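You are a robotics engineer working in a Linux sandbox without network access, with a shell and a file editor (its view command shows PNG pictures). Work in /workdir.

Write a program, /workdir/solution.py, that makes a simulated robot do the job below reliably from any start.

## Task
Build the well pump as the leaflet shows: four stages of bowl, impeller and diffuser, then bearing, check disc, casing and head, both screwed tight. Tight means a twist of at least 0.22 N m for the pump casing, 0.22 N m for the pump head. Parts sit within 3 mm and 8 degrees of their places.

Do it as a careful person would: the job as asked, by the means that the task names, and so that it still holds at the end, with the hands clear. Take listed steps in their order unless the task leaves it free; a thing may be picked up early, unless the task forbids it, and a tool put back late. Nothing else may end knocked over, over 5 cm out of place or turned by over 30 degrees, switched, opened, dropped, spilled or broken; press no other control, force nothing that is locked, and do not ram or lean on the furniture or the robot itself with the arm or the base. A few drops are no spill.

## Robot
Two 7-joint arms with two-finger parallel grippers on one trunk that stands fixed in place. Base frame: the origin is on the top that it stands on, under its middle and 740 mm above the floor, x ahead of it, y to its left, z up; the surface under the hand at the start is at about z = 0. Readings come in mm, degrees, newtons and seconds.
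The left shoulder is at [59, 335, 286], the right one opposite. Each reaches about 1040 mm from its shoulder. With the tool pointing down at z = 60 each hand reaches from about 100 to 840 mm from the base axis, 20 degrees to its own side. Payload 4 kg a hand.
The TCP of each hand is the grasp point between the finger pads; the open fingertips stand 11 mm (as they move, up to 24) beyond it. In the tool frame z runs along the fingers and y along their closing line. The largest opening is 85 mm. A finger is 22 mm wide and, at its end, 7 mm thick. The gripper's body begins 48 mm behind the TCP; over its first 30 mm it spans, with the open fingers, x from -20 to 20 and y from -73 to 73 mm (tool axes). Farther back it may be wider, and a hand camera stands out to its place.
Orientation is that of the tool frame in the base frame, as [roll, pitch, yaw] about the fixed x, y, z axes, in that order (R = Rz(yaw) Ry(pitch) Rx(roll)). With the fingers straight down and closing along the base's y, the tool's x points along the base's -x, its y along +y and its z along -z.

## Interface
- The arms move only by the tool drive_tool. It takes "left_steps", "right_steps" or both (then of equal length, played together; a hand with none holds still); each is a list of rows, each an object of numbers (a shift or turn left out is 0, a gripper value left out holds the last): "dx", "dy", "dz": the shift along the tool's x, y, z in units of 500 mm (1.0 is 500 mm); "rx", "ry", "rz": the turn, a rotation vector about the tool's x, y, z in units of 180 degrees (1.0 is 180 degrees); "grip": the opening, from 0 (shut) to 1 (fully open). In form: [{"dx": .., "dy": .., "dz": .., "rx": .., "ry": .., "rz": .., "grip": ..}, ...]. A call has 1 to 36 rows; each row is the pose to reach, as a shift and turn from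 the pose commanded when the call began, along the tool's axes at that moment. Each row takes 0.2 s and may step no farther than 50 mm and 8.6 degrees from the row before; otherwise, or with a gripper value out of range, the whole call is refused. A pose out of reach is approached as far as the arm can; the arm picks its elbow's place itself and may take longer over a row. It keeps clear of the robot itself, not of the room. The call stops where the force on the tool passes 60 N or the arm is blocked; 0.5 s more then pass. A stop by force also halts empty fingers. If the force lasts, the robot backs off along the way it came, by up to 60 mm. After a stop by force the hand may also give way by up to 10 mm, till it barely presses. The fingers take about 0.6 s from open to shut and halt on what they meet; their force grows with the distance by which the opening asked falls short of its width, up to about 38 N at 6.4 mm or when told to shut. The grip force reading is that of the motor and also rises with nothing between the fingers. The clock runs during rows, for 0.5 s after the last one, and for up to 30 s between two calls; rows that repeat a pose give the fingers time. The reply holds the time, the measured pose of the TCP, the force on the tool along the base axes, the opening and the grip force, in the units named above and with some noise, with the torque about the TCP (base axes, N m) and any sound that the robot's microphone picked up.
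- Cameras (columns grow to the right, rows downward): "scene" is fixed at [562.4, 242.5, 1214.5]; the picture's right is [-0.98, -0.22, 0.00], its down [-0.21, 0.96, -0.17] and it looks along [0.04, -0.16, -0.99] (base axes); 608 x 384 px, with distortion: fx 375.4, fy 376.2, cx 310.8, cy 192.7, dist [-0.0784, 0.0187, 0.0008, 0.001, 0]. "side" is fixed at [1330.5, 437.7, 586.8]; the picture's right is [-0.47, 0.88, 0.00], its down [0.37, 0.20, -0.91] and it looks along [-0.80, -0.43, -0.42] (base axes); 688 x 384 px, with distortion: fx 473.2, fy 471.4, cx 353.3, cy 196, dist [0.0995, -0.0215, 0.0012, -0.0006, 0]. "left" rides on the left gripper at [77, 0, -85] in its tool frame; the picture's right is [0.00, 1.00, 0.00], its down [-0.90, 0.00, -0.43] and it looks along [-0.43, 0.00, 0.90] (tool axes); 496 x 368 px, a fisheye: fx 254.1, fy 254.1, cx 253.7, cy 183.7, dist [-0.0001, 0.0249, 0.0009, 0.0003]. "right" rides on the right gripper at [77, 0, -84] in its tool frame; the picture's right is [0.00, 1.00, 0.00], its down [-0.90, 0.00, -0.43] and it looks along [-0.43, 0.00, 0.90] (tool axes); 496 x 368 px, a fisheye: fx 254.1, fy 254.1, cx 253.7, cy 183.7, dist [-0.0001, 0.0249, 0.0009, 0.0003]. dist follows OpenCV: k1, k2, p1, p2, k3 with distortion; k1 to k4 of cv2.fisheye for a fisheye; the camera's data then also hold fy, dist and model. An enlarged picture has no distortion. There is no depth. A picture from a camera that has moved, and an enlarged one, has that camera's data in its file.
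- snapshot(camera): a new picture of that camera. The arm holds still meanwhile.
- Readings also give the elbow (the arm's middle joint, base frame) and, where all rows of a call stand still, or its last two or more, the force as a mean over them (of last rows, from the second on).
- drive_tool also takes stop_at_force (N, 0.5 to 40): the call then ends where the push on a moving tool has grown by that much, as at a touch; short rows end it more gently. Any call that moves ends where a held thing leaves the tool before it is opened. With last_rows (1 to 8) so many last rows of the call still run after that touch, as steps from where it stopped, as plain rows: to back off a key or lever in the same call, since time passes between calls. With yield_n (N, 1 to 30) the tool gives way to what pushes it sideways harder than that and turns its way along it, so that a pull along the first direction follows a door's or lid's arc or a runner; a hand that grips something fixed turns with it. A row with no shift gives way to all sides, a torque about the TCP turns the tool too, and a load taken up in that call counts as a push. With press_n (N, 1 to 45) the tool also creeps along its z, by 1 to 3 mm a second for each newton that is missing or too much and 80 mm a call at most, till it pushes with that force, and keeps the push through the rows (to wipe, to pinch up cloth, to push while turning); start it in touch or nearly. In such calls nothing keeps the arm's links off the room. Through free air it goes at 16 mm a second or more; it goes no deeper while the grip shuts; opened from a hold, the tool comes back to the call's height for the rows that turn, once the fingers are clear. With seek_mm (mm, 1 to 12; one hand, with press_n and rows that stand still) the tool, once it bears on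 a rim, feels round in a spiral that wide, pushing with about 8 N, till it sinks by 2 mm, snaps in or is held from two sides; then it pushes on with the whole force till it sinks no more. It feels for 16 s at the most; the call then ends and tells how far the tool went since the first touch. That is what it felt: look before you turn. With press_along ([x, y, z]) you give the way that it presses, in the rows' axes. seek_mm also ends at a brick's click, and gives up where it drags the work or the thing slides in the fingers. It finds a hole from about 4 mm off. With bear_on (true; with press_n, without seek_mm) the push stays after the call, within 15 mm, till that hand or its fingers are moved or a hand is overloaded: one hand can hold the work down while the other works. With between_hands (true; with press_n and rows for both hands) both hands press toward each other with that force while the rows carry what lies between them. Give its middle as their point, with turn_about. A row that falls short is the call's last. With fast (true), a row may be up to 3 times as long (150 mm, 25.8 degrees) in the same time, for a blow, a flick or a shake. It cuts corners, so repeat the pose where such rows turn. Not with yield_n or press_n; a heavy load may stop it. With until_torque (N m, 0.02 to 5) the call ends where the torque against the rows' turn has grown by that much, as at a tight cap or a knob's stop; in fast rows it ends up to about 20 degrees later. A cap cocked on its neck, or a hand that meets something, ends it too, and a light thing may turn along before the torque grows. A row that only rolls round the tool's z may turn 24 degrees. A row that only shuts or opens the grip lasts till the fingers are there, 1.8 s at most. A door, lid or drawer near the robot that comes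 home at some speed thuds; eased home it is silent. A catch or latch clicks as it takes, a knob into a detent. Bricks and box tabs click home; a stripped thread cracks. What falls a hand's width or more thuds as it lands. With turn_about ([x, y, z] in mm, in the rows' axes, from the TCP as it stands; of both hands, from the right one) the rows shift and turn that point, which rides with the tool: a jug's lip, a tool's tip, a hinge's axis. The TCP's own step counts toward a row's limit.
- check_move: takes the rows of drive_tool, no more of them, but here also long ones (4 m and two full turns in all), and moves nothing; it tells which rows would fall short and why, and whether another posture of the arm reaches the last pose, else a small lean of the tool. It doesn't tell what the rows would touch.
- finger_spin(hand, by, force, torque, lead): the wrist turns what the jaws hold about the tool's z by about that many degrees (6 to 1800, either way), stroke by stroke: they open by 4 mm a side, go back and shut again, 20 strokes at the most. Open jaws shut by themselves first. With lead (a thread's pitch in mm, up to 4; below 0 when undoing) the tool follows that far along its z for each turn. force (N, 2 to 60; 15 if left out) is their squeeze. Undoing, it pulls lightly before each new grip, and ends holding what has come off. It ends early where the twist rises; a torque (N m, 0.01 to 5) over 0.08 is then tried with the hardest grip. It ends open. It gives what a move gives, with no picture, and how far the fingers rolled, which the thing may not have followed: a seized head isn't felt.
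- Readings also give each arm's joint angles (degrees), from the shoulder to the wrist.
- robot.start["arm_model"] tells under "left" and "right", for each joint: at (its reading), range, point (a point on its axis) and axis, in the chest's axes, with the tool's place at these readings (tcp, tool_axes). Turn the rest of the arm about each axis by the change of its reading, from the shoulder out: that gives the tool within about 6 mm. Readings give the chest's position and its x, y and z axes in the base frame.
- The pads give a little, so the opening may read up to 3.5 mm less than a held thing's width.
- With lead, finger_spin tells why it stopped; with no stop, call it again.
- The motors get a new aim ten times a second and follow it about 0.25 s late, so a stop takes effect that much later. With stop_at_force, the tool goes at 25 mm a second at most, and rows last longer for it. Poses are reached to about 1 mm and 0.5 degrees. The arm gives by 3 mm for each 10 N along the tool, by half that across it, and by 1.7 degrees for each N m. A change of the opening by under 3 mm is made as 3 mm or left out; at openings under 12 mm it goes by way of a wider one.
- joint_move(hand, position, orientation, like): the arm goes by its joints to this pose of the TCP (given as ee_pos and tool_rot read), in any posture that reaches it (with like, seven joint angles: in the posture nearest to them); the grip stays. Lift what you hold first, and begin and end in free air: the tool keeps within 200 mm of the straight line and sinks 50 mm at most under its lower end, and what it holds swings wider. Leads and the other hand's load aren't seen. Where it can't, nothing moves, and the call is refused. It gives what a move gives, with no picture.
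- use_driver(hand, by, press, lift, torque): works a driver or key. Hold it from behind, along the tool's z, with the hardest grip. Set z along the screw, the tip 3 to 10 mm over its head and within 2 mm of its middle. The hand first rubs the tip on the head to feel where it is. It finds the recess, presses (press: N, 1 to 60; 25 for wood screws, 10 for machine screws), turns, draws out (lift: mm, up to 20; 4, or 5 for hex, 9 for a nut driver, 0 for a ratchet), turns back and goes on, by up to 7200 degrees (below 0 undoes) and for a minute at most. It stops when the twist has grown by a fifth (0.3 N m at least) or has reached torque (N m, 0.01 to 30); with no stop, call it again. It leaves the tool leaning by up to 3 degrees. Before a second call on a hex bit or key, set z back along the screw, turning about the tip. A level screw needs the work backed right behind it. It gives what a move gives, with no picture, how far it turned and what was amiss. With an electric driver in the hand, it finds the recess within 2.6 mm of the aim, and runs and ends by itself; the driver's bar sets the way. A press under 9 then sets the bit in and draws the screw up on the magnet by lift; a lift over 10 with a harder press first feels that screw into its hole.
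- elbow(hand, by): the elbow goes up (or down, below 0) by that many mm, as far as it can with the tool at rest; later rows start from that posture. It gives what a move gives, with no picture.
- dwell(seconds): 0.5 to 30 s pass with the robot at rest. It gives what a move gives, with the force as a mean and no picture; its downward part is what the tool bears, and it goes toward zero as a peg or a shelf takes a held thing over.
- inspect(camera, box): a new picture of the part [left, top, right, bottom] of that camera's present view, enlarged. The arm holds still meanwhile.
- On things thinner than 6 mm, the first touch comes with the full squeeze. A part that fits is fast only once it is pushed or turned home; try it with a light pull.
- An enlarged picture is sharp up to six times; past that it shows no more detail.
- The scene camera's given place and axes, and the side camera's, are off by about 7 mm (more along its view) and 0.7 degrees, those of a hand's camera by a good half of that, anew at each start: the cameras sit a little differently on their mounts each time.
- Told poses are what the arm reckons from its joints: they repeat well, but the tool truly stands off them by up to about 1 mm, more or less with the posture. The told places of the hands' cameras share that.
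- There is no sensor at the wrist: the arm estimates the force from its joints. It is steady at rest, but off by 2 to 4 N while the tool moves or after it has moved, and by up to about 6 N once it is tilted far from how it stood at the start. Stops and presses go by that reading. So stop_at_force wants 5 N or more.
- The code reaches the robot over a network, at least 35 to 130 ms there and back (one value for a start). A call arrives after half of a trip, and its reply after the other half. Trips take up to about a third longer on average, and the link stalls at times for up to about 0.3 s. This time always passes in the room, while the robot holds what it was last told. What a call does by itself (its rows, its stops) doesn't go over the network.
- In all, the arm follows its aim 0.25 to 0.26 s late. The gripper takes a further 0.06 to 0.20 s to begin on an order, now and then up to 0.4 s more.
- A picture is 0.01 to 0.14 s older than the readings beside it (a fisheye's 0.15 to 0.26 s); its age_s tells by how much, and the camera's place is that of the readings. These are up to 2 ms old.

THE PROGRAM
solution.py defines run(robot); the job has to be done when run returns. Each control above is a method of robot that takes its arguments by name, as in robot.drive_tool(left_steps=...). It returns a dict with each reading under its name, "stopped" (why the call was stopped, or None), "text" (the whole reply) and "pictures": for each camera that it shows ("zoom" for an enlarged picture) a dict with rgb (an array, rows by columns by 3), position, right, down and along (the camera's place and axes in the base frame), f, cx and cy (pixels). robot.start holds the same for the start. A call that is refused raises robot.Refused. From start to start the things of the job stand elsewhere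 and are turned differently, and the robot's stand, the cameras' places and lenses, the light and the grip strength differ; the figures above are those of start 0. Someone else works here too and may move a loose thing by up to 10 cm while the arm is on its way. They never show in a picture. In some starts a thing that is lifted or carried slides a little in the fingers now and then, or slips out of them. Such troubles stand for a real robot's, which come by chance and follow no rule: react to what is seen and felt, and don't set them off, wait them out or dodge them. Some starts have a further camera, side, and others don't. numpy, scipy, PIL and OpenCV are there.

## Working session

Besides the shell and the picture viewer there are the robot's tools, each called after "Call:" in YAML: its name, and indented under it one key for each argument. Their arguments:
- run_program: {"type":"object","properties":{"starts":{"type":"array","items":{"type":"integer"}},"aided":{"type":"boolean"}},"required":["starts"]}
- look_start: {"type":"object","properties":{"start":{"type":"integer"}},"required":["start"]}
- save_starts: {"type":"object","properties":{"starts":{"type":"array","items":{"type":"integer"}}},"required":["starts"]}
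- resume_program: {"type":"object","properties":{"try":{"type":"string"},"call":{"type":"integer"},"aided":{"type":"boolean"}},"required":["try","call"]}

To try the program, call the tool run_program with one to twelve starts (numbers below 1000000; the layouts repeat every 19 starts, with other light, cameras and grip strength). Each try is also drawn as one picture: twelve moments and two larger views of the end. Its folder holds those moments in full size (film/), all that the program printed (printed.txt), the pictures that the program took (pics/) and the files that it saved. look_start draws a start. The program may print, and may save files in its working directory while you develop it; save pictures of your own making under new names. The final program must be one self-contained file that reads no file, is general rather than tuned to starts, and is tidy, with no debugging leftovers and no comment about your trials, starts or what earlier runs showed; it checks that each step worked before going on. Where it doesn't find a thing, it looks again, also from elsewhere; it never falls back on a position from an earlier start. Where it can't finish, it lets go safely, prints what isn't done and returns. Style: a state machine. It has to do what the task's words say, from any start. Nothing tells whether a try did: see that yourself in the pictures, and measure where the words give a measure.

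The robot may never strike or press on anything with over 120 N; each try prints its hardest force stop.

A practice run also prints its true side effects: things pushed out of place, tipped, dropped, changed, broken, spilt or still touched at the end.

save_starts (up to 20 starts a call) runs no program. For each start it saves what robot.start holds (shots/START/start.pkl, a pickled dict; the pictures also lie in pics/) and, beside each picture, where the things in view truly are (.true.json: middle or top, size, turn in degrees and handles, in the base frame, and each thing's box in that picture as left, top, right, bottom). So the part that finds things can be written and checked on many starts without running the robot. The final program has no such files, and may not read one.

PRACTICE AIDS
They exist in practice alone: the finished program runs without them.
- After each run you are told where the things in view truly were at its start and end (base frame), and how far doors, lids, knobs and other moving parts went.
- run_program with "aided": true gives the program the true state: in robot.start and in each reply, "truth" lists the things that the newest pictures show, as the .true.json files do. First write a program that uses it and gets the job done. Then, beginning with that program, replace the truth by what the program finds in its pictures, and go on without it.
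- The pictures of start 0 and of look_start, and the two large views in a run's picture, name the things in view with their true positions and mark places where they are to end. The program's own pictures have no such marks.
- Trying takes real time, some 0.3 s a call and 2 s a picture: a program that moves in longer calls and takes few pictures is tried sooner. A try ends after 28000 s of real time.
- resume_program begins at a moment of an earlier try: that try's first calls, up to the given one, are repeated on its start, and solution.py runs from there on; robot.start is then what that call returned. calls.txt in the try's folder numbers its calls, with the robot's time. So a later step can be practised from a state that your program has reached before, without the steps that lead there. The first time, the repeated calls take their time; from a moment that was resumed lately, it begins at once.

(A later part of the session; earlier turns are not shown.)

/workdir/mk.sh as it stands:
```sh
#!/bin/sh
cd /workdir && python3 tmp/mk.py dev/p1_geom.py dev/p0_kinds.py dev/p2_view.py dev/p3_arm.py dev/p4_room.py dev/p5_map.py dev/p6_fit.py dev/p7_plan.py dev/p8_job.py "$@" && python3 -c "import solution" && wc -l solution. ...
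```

```bash
cd /workdir && cat dev/p7_plan.py
```

```text
# ---------------------------------------------------------------- what is known, and what can be done

MAST = [upright((0, 0), 52, 90), upright((-20, 0), 40, 900), np.array([-12, 0, 100, 1, 0, 0, 31, 95])]
SHAFT_TOP = 175.0
PALM = 48.0     # from the TCP back to the gripper's body
CARRY = 228.0   # the height of a carried part's underside
HOVER = 120.0   # the height of the TCP for the last look at a part


@dataclass(frozen=True)
class Hold:
    """How a part sits in the hand."""
    kind: Kind
    offset: np.ndarray   # the middle of its underside in the tool frame
    lean: float          # of the tool when the part is upright
    width: float         # between the fingers
    lay_leans: tuple     # of the tool when the part is set down, the best first
    docks: bool = True   # whether it can go onto the pump like this
    twist: float = 0.0   # the turn of its bore against the tool's az

    @classmethod
    def on(cls, kind, lean):
        """The hold for putting a part on the pump."""
        if kind is CASING:
            return cls(kind, 5 * UP - kind.height / 2 * tool_axes(0, lean)[2], lean, kind.width, (lean - 90,))
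        c, s, _ = heading(lean)
        tcp = np.array([11 * c - finger_tip(kind.width) * s - 3, 0, finger_drop(kind.width, lean) + kind.hold])
        return cls(kind, -tcp @ tool_axes(0, lean), lean, kind.width, (lean,))

    @classmethod
    def across(cls, kind, tilt, lean):
        """The hold on the widest band of a fallen part, for turning it upright or by a right angle at least."""
        part, axes, (radius, low, high) = Part(kind, 0 * UP, 0.0, tilt), tool_axes(0, lean), kind.shape[0]
        tcp = part.underside + part.axes[:, 2] * (low + high) / 2 - (finger_tip(2 * radius) - 10) * axes[:, 2]
        tcp[2] = max(tcp[2], finger_drop(2 * radius, lean) + 1.5)
        ends = dict.fromkeys(float(np.clip(lean + tilt, *limits)) for limits in ((-46, 72), (-40, 64), (-32, 56)))
        return cls(kind, (part.underside - tcp) @ axes, lean + tilt, 2 * radius,
                   tuple(end for end in ends if abs(end - lean) >= min(abs(tilt) - 15, 90)), docks=False)

    @property
    def opening(self):
        return self.width + 12

    def upright(self, spot, height, az):
        """The hand's pose with the part upright, its underside at this height over the spot."""
        return Pose(at_height(spot, height) - tool_axes(az, self.lean) @ self.offset, az, self.lean)

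    def on_table(self, spot, az, lean):
        """The hand's pose with the part over the spot, as low as it and the fingers can go."""
        p = Part(self.kind, spot, az, self.lean - lean).underside - tool_axes(az, lean) @ self.offset
        return Pose(at_height(p, max(p[2], spot[2] + finger_drop(self.width, lean) + 1)), az, lean)

    def aloft(self, pose):
        """The pose raised, if need be, until the part would clear the pump."""
        return pose.raised_to(max(pose.p[2], self.upright(pose.p, CARRY, 0).p[2] if self.docks else CARRY + 45))

    def frame(self, arm):
        """Where the part is now, and its axes."""
        return arm.p + arm.axes @ self.offset, arm.axes @ tool_axes(0, self.lean).T


@dataclass(frozen=True)
class Stance:
    """An arm in a pose and posture, real or thought of; room is the least clearance on the way there."""
    arm: Arm
    pose: Pose
    q: np.ndarray
    room: float = np.inf

    @classmethod
    def now(cls, arm):
        return cls(arm, arm.pose, arm.q)

    @classmethod
    def parked(cls, arm):
        return cls(arm, arm.pose_of(*arm.chain.forward(PARKED)[:2]), PARKED)


class Room:
    """What is known of the table and the things on it."""

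    def __init__(self, arms):
        self.arms, self.parts, self.leaflet = arms, [], None
        self.pump, self.plate_yaw, self.built = None, 0.0, 63.0
        self.failures = []   # (spot, az) of looks and grasps that came to nothing

    def cylinders(self, without=None, pump_top=None):
        """Cylinders round the mast, the loose parts and the pump, which may be cut off at a height."""
        stack = [(28, pump_top)] if pump_top else [(28, self.built), (8, max(self.built, SHAFT_TOP))]
        return (MAST + [upright(self.pump, *size) for size in [(34, 25)] + stack]
                + [part.cylinder for part in self.parts if part is not without])

    def plate_distance(self, points):
        """How far the points are from the pump's plate with the bolts in its corners."""
        x, y, z = ((points - self.pump) @ tool_axes(self.plate_yaw, 180)).T
        plate, bolts = (outside(x, y, 60, 50), z - 6), (np.hypot(np.abs(x) - 48, np.abs(y) - 38) - 8, z - 11)
        return np.min([np.hypot(np.maximum(out, 0), np.maximum(up, 0)) for out, up in (plate, bolts)], 0)

    def failures_at(self, part):
        return [az for spot, az in self.failures if norm((spot - part.p)[:2]) < 25]

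    def screens(self):
        """Balls round all that hides the table."""
        balls = [arm.chain.body(arm.q, arm.gap) for arm in self.arms]
        balls += [[(*arm.chain.shoulder[:2], z, 62) for z in range(10, 290, 40)] for arm in self.arms]
        balls.append([(0, 0, 20, 58), (0, 0, 60, 50), (-50, 0, 100, 40), (0, 0, 100, 40), (50, 0, 100, 40)])
        if self.pump is not None:
            balls.append([(*self.pump[:2], z, 36 if z < self.built else 12) for z in range(15, 200, 15)])
        return np.vstack(balls)

    def notice(self, view, middle, reach, missing=None):
        """Brings the list of loose parts up to date with a picture, and looks hard for a kind that is missing."""
        table = TableMap(view, middle, reach, self.screens(), self.leaflet)
        table.shown &= table.points[..., 0] > -20
        self.parts = [old for old in self.parts if not table.bare(old)]
        for new in table.parts():
            same = [old for old in self.parts if new.distance(old.p) < (10 if new.kind is old.kind else -5)]
            if norm(new.p - self.pump) > 45 and not any(old.measured and norm(old.p - new.p) < 18 for old in same):
                self.parts = [old for old in self.parts if old not in same] + [new]
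        if missing:
            self.parts += table.traces(missing, np.array(self.cylinders()))

    def is_free(self, part):
        """Whether there is room for the part at its spot, and for the fingers round it."""
        middle, axis, (radius, half) = np.split(part.cylinder, [3, 6])
        points = middle + np.linspace(-half, half, 5)[:, None] * axis
        others = self.cylinders() + [upright(self.pump, 78, 11)] + [upright(arm.chain.shoulder, 90, 340) for arm in self.arms]
        return (cylinder_distance(points, np.array(others)).min() > radius + 20
                and not (self.leaflet and self.leaflet.distance(points).min() < radius + 30))

    def rehearse(self, stance, route, without=None, pump_top=None):
        """Runs a route of (pose, opening) in thought, the other arm parked: the stance at its end, or None."""
        arm, start, q, room = stance.arm, stance.pose, stance.q, stance.room
        other = next(a for a in self.arms if a is not arm).chain
        cylinders = np.array(self.cylinders(without, pump_top) + [upright(other.shoulder, 55, 340)])
        column, other_arm = upright(arm.chain.shoulder, 60, 340)[None], other.body(PARKED, 85)
        for goal, gap in route:
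            for pose in arm.chain.path(start, goal, 30.0):
                before, q = q, arm.chain.follow(q, pose)
                if q is None:
                    return None
                balls = arm.chain.body(q, gap)
                middles, radii = balls[:, :3], balls[:, 3]
                spare = [cylinder_distance(middles, cylinders) - radii, (middles[:, 2] - radii)[6:] + 3,
                         self.plate_distance(middles) - radii,
                         cylinder_distance(middles[:24], column) - radii[:24], [arm.chain.slack(q) - 2],
                         10 - np.abs(q - before) / 6,
                         (np.linalg.norm(middles[:, None] - other_arm[:, :3], axis=2) - other_arm[:, 3]).min(1)
                         - radii - 20]
                if self.leaflet:
                    spare.append(self.leaflet.distance(middles) - radii - 12)
                room = min(room, *map(np.min, spare))
                if room < 0:
                    return None
            start = goal
        return Stance(arm, start, q, room)


@dataclass(frozen=True)
class Pick:
    """A way to take a part from the table."""
    arm: Arm
    part: Part
    hold: Hold
    az: float
    lean: float

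    @property
    def grasp(self):
        return self.hold.on_table(self.part.p, self.az, self.lean)

    @property
    def depth(self):
        """The last stretch of the way down, which the hand goes by feel."""
        return 100.0 if self.part.kind is CASING and not self.part.tilt else 50.0

    @property
    def lookout(self):
        if self.part.kind is CASING or self.part.is_fallen:
            return self.arm.lookout(self.part, self.az)
        return self.grasp.raised_to(HOVER)

    def approach(self, start):
        """The way from the start to where the camera sees the part."""
        if norm((start.p - self.lookout.p)[:2]) < 40 and start.p[2] < CARRY and abs(start.az - self.az) < 10:
            return [self.lookout]
        return [self.hold.aloft(start), self.hold.aloft(self.lookout), self.lookout]

    def descent(self):
        return [self.grasp.raised_to(max(HOVER, self.grasp.p[2] + self.depth + 20)), self.grasp]


def first_good(options, enough=7.0, tries=12):
    """Of (stance, value) options in order of preference: the first with enough room, else the roomiest."""
    found = []
    for stance, value in options:
        if stance and stance.room >= enough:
            return stance, value
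        found += [(stance, value)] if stance else []
        if len(found) >= tries:
            break
    return max(found, key=lambda option: option[0].room, default=(None, None))


def plan_dock(room, stance, hold, seat):
    """The az at which to lower the held part onto the pump, with the stance after it."""
    arm, radial = stance.arm, stance.arm.radial(room.pump)
    if not hold.docks or hold.lean < 27 and hold.upright(room.pump, seat, 0).p[2] + PALM < SHAFT_TOP + 6:
        return None, None
    choices = radial + np.arange(-120, 121, 20)
    if hold.kind is IMPELLER:
        choices = radial + wrap(arm.shaft_yaw - hold.twist - radial, 60) + np.arange(-120, 121, 60)

    def option(az):
        above = room.rehearse(stance, [(hold.upright(room.pump, CARRY, az), hold.width)])
        down = [(hold.upright(room.pump, seat - 5, az), hold.opening)]
        return above and room.rehearse(above, down, pump_top=seat - 20), az

    return first_good(map(option, sorted(choices, key=lambda az: abs(az - radial) + 0.3 * abs(az - stance.pose.az))))


def grasps(part, upper_end):
    """The ways to grasp the part, the best first: the hold, the tool's lean, and its az unless any will do."""
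    kind = part.kind
    if kind is CASING and part.tilt:
        ends = [az for az in (part.yaw, part.yaw + 180) if upper_end is None or abs(wrap(az - upper_end)) < 90]
        return [(Hold.on(kind, lean), lean - 90, ends) for lean in (60, 70, 80, 90, 105, 120)]
    if not part.is_fallen:
        return [(Hold.on(kind, lean), lean, None) for lean in ((60, 70, 80) if kind is CASING else (30, 38, 46, 15, 0, -10))]
    if not part.tilt:
        return [(Hold.across(kind, 0, lean), lean, None) for lean in (30, 40, 15, 50)]
    options = [(Hold.across(kind, -np.sign(lean) * part.tilt, lean), lean,
                None if part.tilt == 180 else [part.yaw + 180 * (lean > 0)]) for lean in (58, -30, 46, -20, 66, -40)]
    return [option for option in options if option[0].lay_leans]


def plan_pick(room, stances, parts, onward, upper_end=None):
    """The handiest way to take one of the parts after which onward(stance, hold) finds a way on."""
    picks = []
    for stance, part in product(stances, parts):
        shoulder, radial, failures = stance.arm.chain.shoulder, stance.arm.radial(part.p), room.failures_at(part)
        awkward = (3 * stances.index(stance) + abs(norm((part.p - shoulder)[:2]) - 480) / 100
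                   + 20 * max(0.6 - part.score, 0) + (12 if room.leaflet and room.leaflet.distance(shoulder) < 250 else 0))
        for rank, (hold, lean, azs) in enumerate(grasps(part, upper_end)):
            for turned in np.arange(-165, 166, 15) if azs is None else wrap(np.array(azs) - radial):
                tried = sum(6 if abs(radial + turned - az) < 20 else 3 for az in failures)
                picks.append((awkward + tried + abs(turned) / 30 + 2 * rank,
                              stance, Pick(stance.arm, part, hold, radial + turned, lean)))

    def option(stance, pick):
        route = ([(pose, 85) for pose in pick.approach(stance.pose)] + [(pose, pick.hold.opening) for pose in pick.descent()]
                 + [(pick.hold.aloft(pick.grasp), pick.hold.width)])
        lifted = room.rehearse(stance, route, pick.part)
        return lifted and onward(lifted, pick.hold)[0], pick

    return first_good(option(stance, pick) for _, stance, pick in sorted(picks, key=lambda pick: pick[0]))


def plan_put_down(room, stance, hold, seat=None):
    """The pose in which to set the held part down, and the part as it will lie.

    With a seat, the spot is one from which the part can be taken on to that seat, either way up.
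    """
    arm, kind, places = stance.arm, hold.kind, []
    spots = [room.pump + radius * heading(angle + radius) for radius in (150, 200, 250) for angle in range(0, 360, 30)]
    for spot, (rank, lean) in product(spots, enumerate(hold.lay_leans)):
        tilt = hold.lean - lean
        for turned in (-90, 90, -60, 60, -120, 120) if kind is CASING else (0, -45, 45, -90, 90):
            az = arm.radial(spot) + turned
            part = Part(kind, spot, az + 180 * (tilt < 0), 90 * (abs(tilt) > 60), 1.0)
            if room.is_free(part):
                places.append((abs(norm((spot - arm.chain.shoulder)[:2]) - 450) + norm(spot - stance.pose.p) / 4
                               + 2 * abs(abs(turned) - (90 if kind is CASING else 0)) + 100 * rank,
                               hold.on_table(spot, az, lean), part))

    def onward(stance, hold):
        return plan_dock(room, stance, hold, seat) if hold.docks else (stance, None)

    def option(down, part):
        after = room.rehearse(stance, [(hold.aloft(down), hold.width), (down, hold.opening), (hold.aloft(down), hold.opening)])
        for end in () if seat is None else (part.yaw, part.yaw + 180) if kind is CASING else (None,):
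            again = after and plan_pick(room, [after], [part], onward, end)[0]
            after = again and replace(after, room=again.room)
        return after, (down, part)

    return first_good((option(*place[1:]) for place in sorted(places, key=lambda place: place[0])), tries=4)
```

```bash
cd /workdir && cat dev/p8_job.py; cat dev/dbg.py
```

```text
# ---------------------------------------------------------------- the job

@dataclass(frozen=True)
class Step:
    """A step of the leaflet: to put a part on with its underside at the seat's height, or to screw it down."""
    kind: Kind
    seat: float
    screw: bool = False

    def __str__(self):
        return f"{'screw down' if self.screw else 'put on'} the {self.kind.name}"


STEPS = [Step(kind, seat + 25 * stage) for stage in range(4) for kind, seat in ((BOWL, 63), (IMPELLER, 66), (DIFFUSER, 74))]
STEPS += [Step(BEARING, 163), Step(DISC, 175), Step(CASING, 61), Step(CASING, 61, True), Step(HEAD, 189), Step(HEAD, 189, True)]
PITCH, THREAD = 2.0, 6.0   # of both screw joints: the advance in one turn, and in all
TIGHT = 0.35               # N m, well over the 0.22 that is asked for
MOST_SETBACKS = 8          # in one step


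class Job:
    """The state machine.  Each state is a method that does one thing, checks it, and returns the next state."""

    def __init__(self, robot):
        self.robot = robot
        self.arms = [Arm(robot, side) for side in ("left", "right")]
        self.room = Room(self.arms)
        self.steps = list(STEPS)
        self.arm, self.pick, self.hold = self.arms[0], None, None
        self.scene_shift = np.zeros(3)
        self.upper_end, self.upside_down = None, False   # of the casing: its bearing on the table; in the hand
        self.lost_at, self.lookouts = None, None
        self.setbacks = self.looks = 0

    def run(self):
        state = self.find_pump
        while state:
            try:
                if self.hold and not self.is_holding and state not in (self.recover, self.give_up):
                    raise Trouble("the part is no longer in the hand")
                state = state()
            except (Trouble, self.robot.Refused, ValueError) as trouble:
                print(f"Setback in the step to {self.steps[0]} ({state.__name__}): {trouble}")
                self.setbacks += 1
                state = self.recover if self.setbacks < MOST_SETBACKS else self.give_up

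    @property
    def kind(self):
        return self.steps[0].kind

    @property
    def seat(self):
        return self.steps[0].seat

    @property
    def is_holding(self):
        return self.hold is not None and abs(self.arm.gap - self.hold.width) < 4

    @property
    def height(self):
        """The height of the held part's underside."""
        return self.hold.frame(self.arm)[0][2]

    @property
    def other_arm(self):
        return next(arm for arm in self.arms if arm is not self.arm)

    def use(self, arm):
        """Makes this the working arm; the other one keeps out of its way."""
        if arm is not self.arm:
            self.arm.park()
            self.arm = arm

    def go_if_clear(self, pose, gap=85):
        """Takes the empty hand over the top to the pose if the way is clear; tells whether it did."""
        level = max(pose.p[2], self.arm.pose.p[2], 270)
        route = [self.arm.pose.raised_to(level), pose.raised_to(level), pose]
        if not self.room.rehearse(Stance.now(self.arm), [(goal, gap) for goal in route]):
            return False
        self.arm.move(*route, gap=gap, rest=3)
        return True

    def reach(self, spot, pose_at, gap=85):
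        """Takes either hand to pose_at(az) for some az that it can manage at the spot; tells whether it did."""
        for arm in (self.arm, self.arm, self.other_arm):
            self.use(arm)
            if any(self.go_if_clear(pose_at(arm.radial(spot) + turned), gap) for turned in (0, 30, -30, 60, -60, 100, -100)):
                arm.settle()
                return True
            arm.park()
        return False

    def look_round(self, missing=None):
        view = self.arm.look()
        self.room.notice(view, view.p, min(view.p[2], 450), missing)

    def scene(self, box=None):
        picture = (self.robot.inspect(camera="scene", box=box)["pictures"]["zoom"] if box
                   else self.robot.snapshot(camera="scene")["pictures"]["scene"])
        view = View.of(picture)
        return replace(view, p=view.p + self.scene_shift)

    # ------------------------------------------------------------ getting to know the table

    def find_pump(self):
        for arm in self.arms:
            arm.park()
        for look in (self.scene, *(arm.look for arm in self.arms)):
            table = TableMap(look(), (450, 0), 660, self.room.screens(), cell=4.0)
            score, pump, yaw = table.plate()
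            if score > 0.45:
                score, leaflet = table.leaflet(pump, yaw)
                self.room.pump, self.room.leaflet = at_height(pump, 0), leaflet if score > 0.35 else None
                return self.calibrate
        raise Trouble("the base is not to be seen")

    def calibrate(self):
        """Each hand's camera measures the base, and with it its own place on the hand."""
        room = self.room
        for arm in reversed(self.arms):
            if arm.pump is not None:
                continue
            self.use(arm)
            views, score, way = [], 0, np.sign(arm.chain.shoulder[1])
            for turned in (20, 70, -50, -20, 45, -75):
                az = arm.radial(room.pump) + way * (turned + 7 * self.setbacks)
                if len(views) < 3 and self.go_if_clear(arm.over(room.pump, 360, az, 35)):
                    if score < 0.4:
                        wide = arm.look()
                        score, pump, yaw = TableMap(wide, wide.p, 160, []).plate()
                    views += [arm.look(pump, 95)] if score >= 0.4 else []
            if len(views) < 2:
                raise Trouble("the base was not seen from enough sides")
            mount, pump, yaw, share = calibrate(views, pump, yaw)
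            if share < 0.55:
                raise Trouble("the base does not look as it should")
            arm.mount, arm.pump, arm.shaft_yaw = mount, pump, yaw
            self.scene_shift = self.scene_shift + pump - room.pump
            if room.leaflet:
                room.leaflet.foot += pump - room.pump
            room.pump, room.plate_yaw = pump, yaw
        return self.survey

    def survey(self):
        """Lists the loose parts from the scene camera and both hands' cameras."""
        for arm in self.arms:
            arm.park()
        whole = self.scene()
        for middle in product((200, 700), (-400, 0, 400), (0,)):
            corners = whole.project(middle + grid(999, 300 * X, 300 * Y))
            low, high = (np.clip(end, 0, whole.size - 1) for end in (corners.min(0), corners.max(0)))
            if (high - low).min() > 40:
                self.room.notice(self.scene([int(v) for v in (*low, *high)]), middle, 320)
        for arm in (self.other_arm, self.arm):
            self.use(arm)
            self.look_round()
        return self.choose if self.lost_at is None else self.look_for_lost

    def look_for_lost(self):
        """Looks where a part left the hand."""
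        spot, self.lost_at = self.lost_at, None
        if self.reach(spot, lambda az: self.arm.over(spot, 420, az, 30)):
            self.look_round()
            if len(self.candidates()) < sum(step.kind is self.kind and not step.screw for step in self.steps):
                self.look_round(self.kind)
        return self.probe if norm((spot - self.room.pump)[:2]) < 60 else self.choose

    def search(self):
        """Looks at the next stretch of the table for a part of the wanted kind, or a trace of one."""
        if self.lookouts is None:
            rings = [(380, angle) for angle in range(-90, 91, 36)] + [(680, angle) for angle in range(66, -67, -22)]
            self.lookouts = [(arm, arm.chain.shoulder + radius * heading(angle + 9 * self.setbacks))
                             for arm in (self.arm, self.other_arm) for radius, angle in rings]
        while self.lookouts:
            arm, spot = self.lookouts.pop(0)
            self.use(arm)
            if self.go_if_clear(arm.over(spot, 420, arm.radial(spot), 30)):
                self.look_round(self.kind)
                return self.choose
        self.lost_at = self.room.pump
        raise Trouble("no such part is to be seen")

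    # ------------------------------------------------------------ taking a part

    def candidates(self):
        return [part for part in self.room.parts if part.kind is self.kind and len(self.room.failures_at(part)) < 3]

    def plan(self, parts, onward, seat=None):
        """Finds a way to take one of the parts and go on with it; tells whether there is one."""
        stances = [Stance.now(self.arm), Stance.parked(self.other_arm)]
        _, self.pick = plan_pick(self.room, stances, parts, lambda *held: onward(self.room, *held, seat), self.upper_end)
        return self.pick is not None

    def choose(self):
        """Settles what to take next: a part for the pump, else one to set straight, else one that is in the way."""
        parts = self.candidates()
        if not parts:
            return self.search
        ready = [part for part in parts if not part.is_fallen]
        if self.plan(ready, plan_dock, self.seat):
            return self.approach
        if not all(part.measured for part in parts):
            return self.look_closer
        if ready and not self.arm.is_parked:
            self.arm.park()
            return self.choose
        if self.plan(parts, plan_put_down, self.seat):
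            return self.approach
        if not self.arm.is_parked:
            self.arm.park()
            return self.choose
        for margin in (15, 45, 90):
            if self.plan([other for other in self.room.parts if other not in parts and not self.room.failures_at(other)
                          and any(part.distance(other.p) < other.kind.radius + margin for part in parts)], plan_put_down):
                return self.approach
        self.room.parts = [part for part in self.room.parts if part not in parts]
        raise Trouble("there is no room to take it")

    def examine(self, part):
        """Measures the part and its neighbours from where the hand hovers; returns it as it now lies, or None."""
        room, arm, kind = self.room, self.arm, part.kind
        self.looks += 1
        if self.looks > 16:
            raise Trouble("no such part could be taken")
        self.look_round()
        part = min((new for new in room.parts if new.kind is kind and norm(new.p - part.p) < 40),
                   key=lambda new: norm(new.p - part.p), default=None)
        if part is None:
            return None
        found = fit_posture(arm.look(at_height(part.p, kind.radius / 2), 100 if kind is CASING else kind.radius + 26), part)
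        room.parts.remove(part)
        if found.score < 0.58:
            room.failures += [(part.p, arm.pose.az)] * (1 if part.score > 0.4 else 3)
            return None
        room.parts.append(found)
        return found

    def look_closer(self):
        part = max((part for part in self.candidates() if not part.measured), key=lambda part: part.score)
        if self.reach(part.p, lambda az: self.arm.lookout(part, az)):
            self.examine(part)
        else:
            self.room.failures += [(part.p, 0.0)] * 3
        return self.choose

    def approach(self):
        """Hovers over the chosen part and sees whether it can be taken as planned."""
        pick = self.pick
        self.use(pick.arm)
        self.arm.move(*pick.approach(self.arm.pose), gap=85, rest=3)
        self.arm.settle()
        part = self.examine(pick.part)
        if part is None or norm(part.p - pick.part.p) > 25 or part.is_fallen != pick.part.is_fallen:
            return self.choose
        alike = part.axes[:, 2] @ pick.part.axes[:, 2]
        if (abs(alike) if part.kind is CASING else alike) < 0.9:
            return self.choose
        self.pick = replace(pick, part=part, az=pick.az + (wrap(part.yaw - pick.az, 180) if part.tilt % 180 else 0))
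        route = [(pose, pick.hold.opening) for pose in self.pick.descent()]
        return self.grasp if self.room.rehearse(Stance.now(self.arm), route, part) else self.choose

    def grasp(self):
        arm, pick = self.arm, self.pick
        self.room.failures.append((pick.part.p, pick.az))
        arm.move(pick.descent()[0], pick.grasp.shifted(pick.depth * UP), gap=pick.hold.opening, rest=2)
        if arm.feel(-pick.depth * UP, 10, 5.0):
            raise Trouble("the fingers met something on their way down")
        arm.settle()
        arm.grip(0)
        if abs(arm.gap - pick.hold.width) > 3.5:
            raise Trouble(f"the fingers shut to {arm.gap:.0f} mm")
        self.hold, self.upside_down = pick.hold, False
        self.room.parts.remove(pick.part)
        self.room.failures.pop()
        arm.move(self.hold.aloft(arm.pose))
        return self.carry if self.hold.kind is self.kind else self.put_down

    # ------------------------------------------------------------ putting it on

    def gauge(self):
        """Measures how the part sits in the hand; tells whether the picture was clear."""
        arm, kind = self.arm, self.kind
        p, axes = self.hold.frame(arm)
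        view = arm.look(p + axes[:, 2] * kind.circles[0][1], kind.radius + 10)
        shifts = grid(0.7, 6 * axes[:, 0], 0.7 * axes[:, 1], 6 * axes[:, 2])
        p, axes, share = fit_round(view, kind, p, axes, shifts, (3, 1, 3, 0.05, 0.05), kind.width)
        if share < 0.4:
            return False
        twist = bore_twist(view, p, axes) if kind is IMPELLER else 0.0
        self.hold = replace(self.hold, offset=arm.axes.T @ (p - arm.p), twist=twist)
        return True

    def carry(self):
        """Brings the part over the shaft, upright and turned to fit."""
        arm = self.arm
        for _ in range(2 if self.kind is IMPELLER else 1):
            _, az = plan_dock(self.room, Stance.now(arm), self.hold, self.seat)
            if az is None:
                return self.put_down
            arm.move(self.hold.upright(arm.pump, CARRY, az), rest=3)
            if not self.gauge():
                return self.put_down
        return self.insert

    def lower(self, to, force, step):
        """Lowers the part until its underside is at this height; tells whether it met something first."""
        return self.arm.feel(min(to - self.height, -0.5) * UP, force, step)

    def insert(self):
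        """Threads the part onto the shaft and lowers it to its seat; after a setback it aims a little aside."""
        arm, hold, az = self.arm, self.hold, self.arm.pose.az
        if self.kind is IMPELLER:
            az += wrap(arm.shaft_yaw - hold.twist - az, 60)
        aim = arm.pump + (0.7 * heading(135.0 * self.setbacks) if self.setbacks > 1 else 0)
        arm.move(hold.upright(aim, max(SHAFT_TOP, self.room.built) + 6, az))
        arm.settle()
        if self.kind is IMPELLER:
            self.lower(SHAFT_TOP - 4, 12, 1.5)
            return self.push_home
        if not self.lower(self.seat + 6, 12, 5.0):
            self.lower(self.seat - 10, 10, 1.0)
        if self.height > self.seat + 4.5:
            raise Trouble(f"it sticks {self.height - self.seat:.0f} mm over its seat")
        return self.check

    def push_home(self):
        """Pushes the impeller down the shaft, on which it is a close fit.

        A leaning hand gives way backward under the push, which would cant the impeller; so it aims a little ahead.
        """
        arm, seat = self.arm, self.seat
        ahead = 1.7 * np.sin(np.radians(2 * arm.pose.lean)) * heading(arm.pose.az)
        if self.height > seat + 12 and arm.feel(ahead - 9 * UP, 32, 1.5) and self.height > SHAFT_TOP - 6:
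            raise Trouble("it does not go onto the shaft")
        for _ in range(4):
            if self.height < seat + 8 or not self.lower(seat + 3, 45 - max(arm.force[2], 5), 4.0):
                self.lower(seat - 14, float(np.clip(36 - arm.force[2], 8, 36)), 1.0)
            if self.height < seat + 1.5:
                return self.check
            arm.move(arm.pose.shifted(3 * UP + 0.4 * ahead))
        raise Trouble(f"it sticks {self.height - seat:.0f} mm over its seat")

    def measure(self, low, high):
        """The height of the part on the pump, looked for between these heights; None if it is not in the middle."""
        arm, kind = self.arm, self.kind
        p = at_height(arm.pump, (low + high) / 2)
        view = arm.look(p + kind.circles[0][1] * UP, kind.radius + 12)
        shifts = grid(0.7, 3 * X, 3 * Y, (high - low) / 2 * UP)
        p, _, share = fit_round(view, kind, p, turn(arm.pose.az * UP), shifts, (2, 2, 20, 0.05, 0.05), arm.gap)
        return p[2] if share > 0.3 and norm((p - arm.pump)[:2]) < 2.8 else None

    def check(self):
        """Lets go and sees whether the part rests on its seat."""
        arm = self.arm
        arm.grip(self.hold.opening)
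        height = self.measure(self.height - 5, self.height + 5)
        if height is None or height > self.seat + 2.3:
            arm.grip(0)
            raise Trouble("it does not rest on its seat")
        if self.kind is CASING and height < self.seat - THREAD / 2:
            arm.grip(0)
            self.upside_down = True
            self.lift()
            return self.put_down
        arm.move(self.hold.aloft(arm.pose).shifted(25 * UP))
        self.hold = None
        self.room.built = max(self.room.built, self.seat + self.kind.height)
        return self.advance

    def tighten(self):
        """Screws the part down from above until the twist rises, and sees that it has gone home."""
        if not self.reach(self.room.pump, lambda az: Pose(at_height(self.arm.pump, 280), az, 0.0), 76):
            raise Trouble("no hand can get over the pump")
        arm, rolled, stopped = self.arm, 0.0, None
        if arm.feel((self.seat + (131 if self.kind is CASING else 29) - 280) * UP, 10, 5.0):
            raise Trouble("the fingers met something on their way down")
        for _ in range(3):
            if not stopped:
                reply = arm.spin(by=1440, force=25, lead=PITCH, torque=TIGHT)
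                rolled, stopped = rolled + reply["fingers rolled"], reply["stopped"]
        if not stopped or "twist" not in stopped:
            raise Trouble(stopped or "the thread does not take")
        arm.grip(85)
        height = self.measure(self.seat - 12, self.seat + 3)
        if rolled < 720 if height is None else height > self.seat - THREAD + 2.8:
            arm.spin(by=-rolled - 90, force=40)
            raise Trouble("it is cocked on its thread")
        arm.move(arm.pose.raised_to(290))
        return self.advance

    def advance(self):
        self.steps.pop(0)
        self.setbacks, self.looks, self.lookouts = 0, 0, None
        if not self.steps:
            return self.finish
        return self.tighten if self.steps[0].screw else self.choose

    def finish(self):
        self.park()
        print("The pump is built and screwed tight.")

    # ------------------------------------------------------------ when something goes wrong

    def lift(self):
        """Raises the held part clear of the pump, by feel while it is on the shaft."""
        if self.hold.docks and self.height < SHAFT_TOP + 20:
            self.arm.feel((SHAFT_TOP + 20 - self.height) * UP, 40, 5.0)
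        self.arm.move(self.hold.aloft(self.arm.pose))

    def put_down(self):
        """Sets the held part on a free spot, upright or nearer to it, to be taken afresh."""
        arm, hold, stance = self.arm, self.hold, Stance.now(self.arm)
        place = hold.kind is self.kind and plan_put_down(self.room, stance, hold, self.seat)[1]
        place = place or plan_put_down(self.room, stance, hold)[1]
        if not place:
            raise Trouble("there is no free spot for it")
        down, part = place
        arm.move(hold.aloft(down), down.shifted(60 * UP))
        self.room.parts.append(part)
        if arm.feel(-50 * UP, 10, 5.0):
            raise Trouble("the spot is not free")
        arm.feel(-18 * UP, 7, 1.0)
        arm.grip(hold.opening)
        if hold.kind is CASING and (self.upside_down or self.upper_end is not None):
            self.upper_end = part.yaw + 180 * self.upside_down
        self.hold = None
        arm.move(hold.aloft(down))
        return self.choose

    def probe(self):
        """Feels for a lost part on the pump, and takes hold of it if it is there."""
        hold = Hold.on(self.kind, 70 if self.kind is CASING else 30)
        _, az = plan_dock(self.room, Stance.now(self.arm), hold, self.seat)
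        if az is None or not self.go_if_clear(hold.upright(self.arm.pump, CARRY + 10, az), hold.opening):
            return self.choose
        arm = self.arm
        arm.settle()
        if arm.feel((self.seat - CARRY - 7) * UP, 8, 4.0):
            arm.move(arm.pose.shifted(2 * UP))
        arm.grip(0)
        if abs(arm.gap - hold.width) > 3:
            arm.grip(hold.opening)
            arm.move(hold.aloft(arm.pose))
            return self.choose
        self.hold, self.upside_down = hold, False
        if self.kind is IMPELLER:
            return self.push_home
        self.lift()
        return self.carry

    def recover(self):
        """Takes stock after a setback."""
        arm = self.arm
        arm.read(self.robot.dwell(seconds=2))
        self.looks, self.lookouts = 0, None
        if self.is_holding:
            self.lift()
            return self.carry if self.hold.kind is self.kind and self.setbacks % 3 and not self.upside_down else self.put_down
        if self.hold:
            self.lost_at, self.hold, self.upper_end = at_height(arm.p, 0), None, None
        if self.room.pump is None:
            return self.find_pump
        if any(arm.pump is None for arm in self.arms):
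            return self.calibrate
        arm.grip(max(arm.gap + 8, 28))
        if self.setbacks % 3 == 0:
            self.room.failures.clear()
        if self.steps[0].screw:
            arm.park()
            return self.tighten
        return self.survey

    def park(self):
        for arm in (self.arm, self.other_arm):
            with suppress(Trouble, self.robot.Refused):
                arm.park()

    def give_up(self):
        """Sets down what is held, takes the hands away and tells what is left to do."""
        with suppress(Trouble, self.robot.Refused):
            if self.is_holding:
                self.lift()
                self.put_down()
        with suppress(Trouble, self.robot.Refused):
            if self.is_holding:
                self.arm.feel(-self.arm.p[2] * UP, 8, 3.0)
            self.arm.grip(self.arm.gap + 12)
        self.park()
        print("Not done: " + "; ".join(map(str, self.steps)) + ".")


def run(robot):
    Job(robot).run()
import time as _t, pickle as _pk, os as _os
np.set_printoptions(precision=1, suppress=True, linewidth=220)
_LOG = open('log.txt', 'w'); _J = [None]; _last = {}; _FITS = []; _N = [0, 0]
def _log(*a): print(f"[{_N[0]} {_last.get('time', 0):.0f}s]", *a, file=_LOG, flush=True)
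class _Spy:
    def __init__(s, r): s._r = r; s.start = r.start; s.Refused = r.Refused
    def __getattr__(s, k):
        f = getattr(s._r, k)
        def g(**kw):
            r = f(**kw); _N[0] += 1; _last.update({k: v for k, v in r.items() if k != 'pictures'})
            if r.get('pictures') and k in ('snapshot', 'inspect'): _N[1] += 1
            ex = [l for l in r['text'].split('\n') if not l.startswith(('left_', 'right_', 'chest', 'time', 'Picture', 'picture')) and 'as was asked' not in l and 'joints allow' not in l and 'so far' not in l and l.strip()]
            if ex and k not in ('snapshot', 'inspect'): _log('   text', k, str(ex)[:300])
            return r
        return g
def _wrap_state(name):
    f = getattr(Job, name)
    def g(self):
        a = self.arm; _log(name, 18 - len(self.steps), self.steps and self.kind.name, a.side[0], a.p, f'az {a.pose.az:.0f} lean {a.pose.lean:.0f} gap {a.gap}')
        t = _t.process_time()
        try: r = f(self)
        except Exception as e: _log('   !!', repr(e)[:250], self.arm.p, self.arm.gap, self.arm.q); raise
        if name == 'choose' and self.pick: k = self.pick; _log('   pick', k.arm.side, k.part.p, k.part.kind.name, f'az {k.az:.0f} lean {k.lean} up {k.hold.lean:.0f} cpu {_t.process_time() - t:.1f}')
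        if name == 'calibrate': _log('   cal', *[(a.mount.round(2).tolist(), a.pump.round(2).tolist(), round(a.shaft_yaw, 2)) for a in self.arms], self.room.leaflet)
        if name == 'survey': _log('   parts', [(p.kind.name[:4], int(p.p[0]), int(p.p[1])) for p in self.room.parts])
        return r
    g.__name__ = name; setattr(Job, name, g)
for _n in 'find_pump calibrate survey search choose approach grasp carry insert check tighten finish put_down recover give_up inspect_pump look_closer look_for_lost probe push_home'.split():
    if hasattr(Job, _n): _wrap_state(_n)
def _keep(tag, view, **kw):
    _FITS.append(dict(tag=tag, call=_N[0], state=_J[0] and len(_J[0].steps), view=dict(p=view.p, axes=view.axes, focal=view.focal, middle=view.middle, model=view.model, dist=view.dist), png=cv2.imencode('.png', view.rgb.astype(np.uint8))[1], truth=_last.get('truth'), arm=(_J[0].arm.p, _J[0].arm.axes, _J[0].arm.gap), **kw))
    with open('fits.pkl', 'ab') as f: _pk.dump(_FITS.pop(), f)
def _near(name, p):
    c = [t for t in _last.get('truth') or [] if name in t['name']]
    return [(t['centre'], t['yaw'], t['tilt']) for t in sorted(c, key=lambda t: norm(np.array(t['centre']) - p))[:1]]
_fr = fit_round
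def fit_round(view, kind, p, axes, *a, **k):
    import sys
    r = _fr(view, kind, p, axes, *a, **k); tag = sys._getframe(1).f_code.co_name
    if tag == 'fit_posture': return r
    _log('   fit', tag, kind.name, r[0], 'd', (r[0] - p) @ axes, 't', turn_of(axes.T @ r[1]), f'share {r[2]:.2f}', _near(kind.name, r[0]))
    _keep(tag, view, kind=kind.name, p0=p, axes0=axes, out=r, args=(a, k) if tag != 'approach' else None); return r
_fp = fit_posture
def fit_posture(view, part):
    r = _fp(view, part); _log('   posture', part.kind.name, part.p, '->', r.p, f'yaw {r.yaw:.0f} tilt {r.tilt:.0f} score {r.score:.2f}', _near(part.kind.name, r.p))
    _keep('posture', view, kind=part.kind.name, p0=part.p, yaw0=part.yaw, out=(r.p, r.yaw, r.tilt, r.score)); return r
_send = Arm.send
def _s2(self, origin, axes, poses, *a, **k):
    q0 = self.q; r = _send(self, origin, axes, poses, *a, **k)
    if len(poses) > 4 and not r:
        with open('moves.pkl', 'ab') as f: _pk.dump((self.side, q0, [(p.p, p.az, p.lean) for p in poses], self.q, _N[0]), f)
    return r
Arm.send = _s2
_cal = calibrate
def calibrate(*a):
    r = _cal(*a); _log(f'   share {r[3]:.2f} views {len(a[0])}'); return r
_feel = Arm.feel
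def _f2(self, shift, force, step):
    r = _feel(self, shift, force, step); j = _J[0]
    if r or j.hold: _log('   feel', shift[2].round(1), force, r, 'F', self.force, 'part', j.hold and self.pump is not None and j.hold.frame(self)[0] - self.pump)
    return r
Arm.feel = _f2
_notice = Room.notice
def _n2(self, view, middle, reach, missing=None):
    old = list(self.parts); _notice(self, view, middle, reach, missing)
    _log('   traces' if missing else '   seen', [(p.kind.name[:4], int(p.p[0]), int(p.p[1]), round(float(p.score), 2)) for p in self.parts if p not in old and (not missing or p.kind is missing)])
    _keep('notice', view, middle=middle, reach=reach, balls=self.screens(), leaflet=self.leaflet and (self.leaflet.foot, self.leaflet.back, self.leaflet.wall))
Room.notice = _n2
def run(robot):
    t = _t.time(); _J[0] = j = Job(_Spy(robot)); j.run(); _log('end', _N, f'real {_t.time() - t:.0f}s cpu {_t.process_time():.0f}')
```

```bash
cd /workdir && ./mk.sh dev/dbg.py && cat lg && ls runs | tail -12 && cat tmp/w9.py
```

```text
1689 solution.py
#!/usr/bin/env python3
import sys,re,ast
w=int(sys.argv[2]) if len(sys.argv)>2 else 170
for l in open(f'/workdir/runs/{sys.argv[1]}/log.txt'):
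    l=l.rstrip()
    if '   seen [' in l and len(sys.argv)<4: continue
    if '   text ' in l:
        l=re.sub(r'''"(left|right) joints allow[^"]*",? ?|'hardest press[^']*',? ?|'stops so far[^']*',? ?''','',l)
        if l.endswith('[]'): continue
    print(re.sub(r' +',' ',l)[:w])
020_start7
020_start8
020_start9
021_start10
021_start11
021_start12
021_start13
022_start4
023_start4
024_start4
025_start4
026_start4
import sys,time; sys.path.insert(0,'tmp')
from lib import *
S=full(); K=list(kinds(S).values())
class R: pass
def setup(s):
    run=f'017_start{s}' if s<10 else f'018_start{s}'; r=R(); r.start=start(s); j=S.Job(r); arms,room=j.arms,j.room
    for a in arms: st=S.Stance.parked(a); a.q,a.pose=st.q,st.pose; a.shaft_yaw=90
    v=S.View.of(pic(pics(run,'*scene')[-1])); M=S.TableMap(v,[450,0],660,room.screens(),cell=4.); _,p,y=M.plate(); room.leaflet=M.leaflet(p,y)[1]
    P=np.array([(485,5,0),(345,-65,0),(345,-15,0),(295,-15,0),(345,35,0),(345,135,0),(295,-65,0)],float); room.pump=P[np.linalg.norm(P-p,axis=1).argmin()]; room.leaflet.foot+=room.pump-S.at_height(p,0); room.plate_yaw=y
    room.parts=[S.Part(k,S.at_height(u['centre'],0),u['yaw']+90*(k is S.CASING),90*(k is S.CASING),1,True) for u in truth(s) for k in K if k.name in u['name']]
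    return j
if __name__=='__main__':
  rng=np.random.default_rng(int(sys.argv[1])); T={'bowl':[180,180,90],'diffuser':[180,90],'bearing':[180],'impeller':[127],'check disc':[114],'head':[111],'casing':[90,90,0]}
  for n in range(int(sys.argv[2])):
    s=rng.integers(19); j=setup(s); room=j.room; i=rng.choice([0,1,2,3,4,5,6,7,8,9,10,11,12,13,14,14,14,16]); 
    for st in S.STEPS[:i+1]:
        if not st.screw: room.parts.remove(min((p for p in room.parts if p.kind is st.kind),key=lambda p:S.norm(p.p-room.pump)))
    j.steps=S.STEPS[i:]; room.built=max(63,*(st.seat+st.kind.height for st in S.STEPS[:i])) if i else 63; k=j.kind
    while True:
        part=S.Part(k,room.pump+rng.uniform(60,260)*S.heading(rng.uniform(0,360)),rng.uniform(0,360),rng.choice(T[k.name]),1,True)
        pts=part.cylinder[:3]+np.linspace(-1,1,5)[:,None]*part.cylinder[3:6]*max(k.height/2-k.radius,0)
        if S.cylinder_distance(pts,np.array(room.cylinders())).min()>k.radius and room.leaflet.distance(pts).min()>30: break
    if room.plate_distance(part.p[None])[0]<k.radius*0.6: part.p[2]=6
    room.parts.append(part); t0=time.time()
    how='dock' if not part.is_fallen and j.plan([part],S.plan_dock,j.seat) else 'down' if j.plan([part],S.plan_put_down,j.seat) else 'NONE'
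    if how=='NONE' or time.time()-t0>8: print(s,i,k.name,part.p-room.pump,round(part.yaw),part.tilt,how,j.pick and j.pick.lean,'near',round(min([part.distance(o.p)-o.kind.radius for o in room.parts if o is not part]+[999])),f'{time.time()-t0:.0f}s',flush=True)
    else: print(how[:2]+str(j.pick.lean),end=' ')
```

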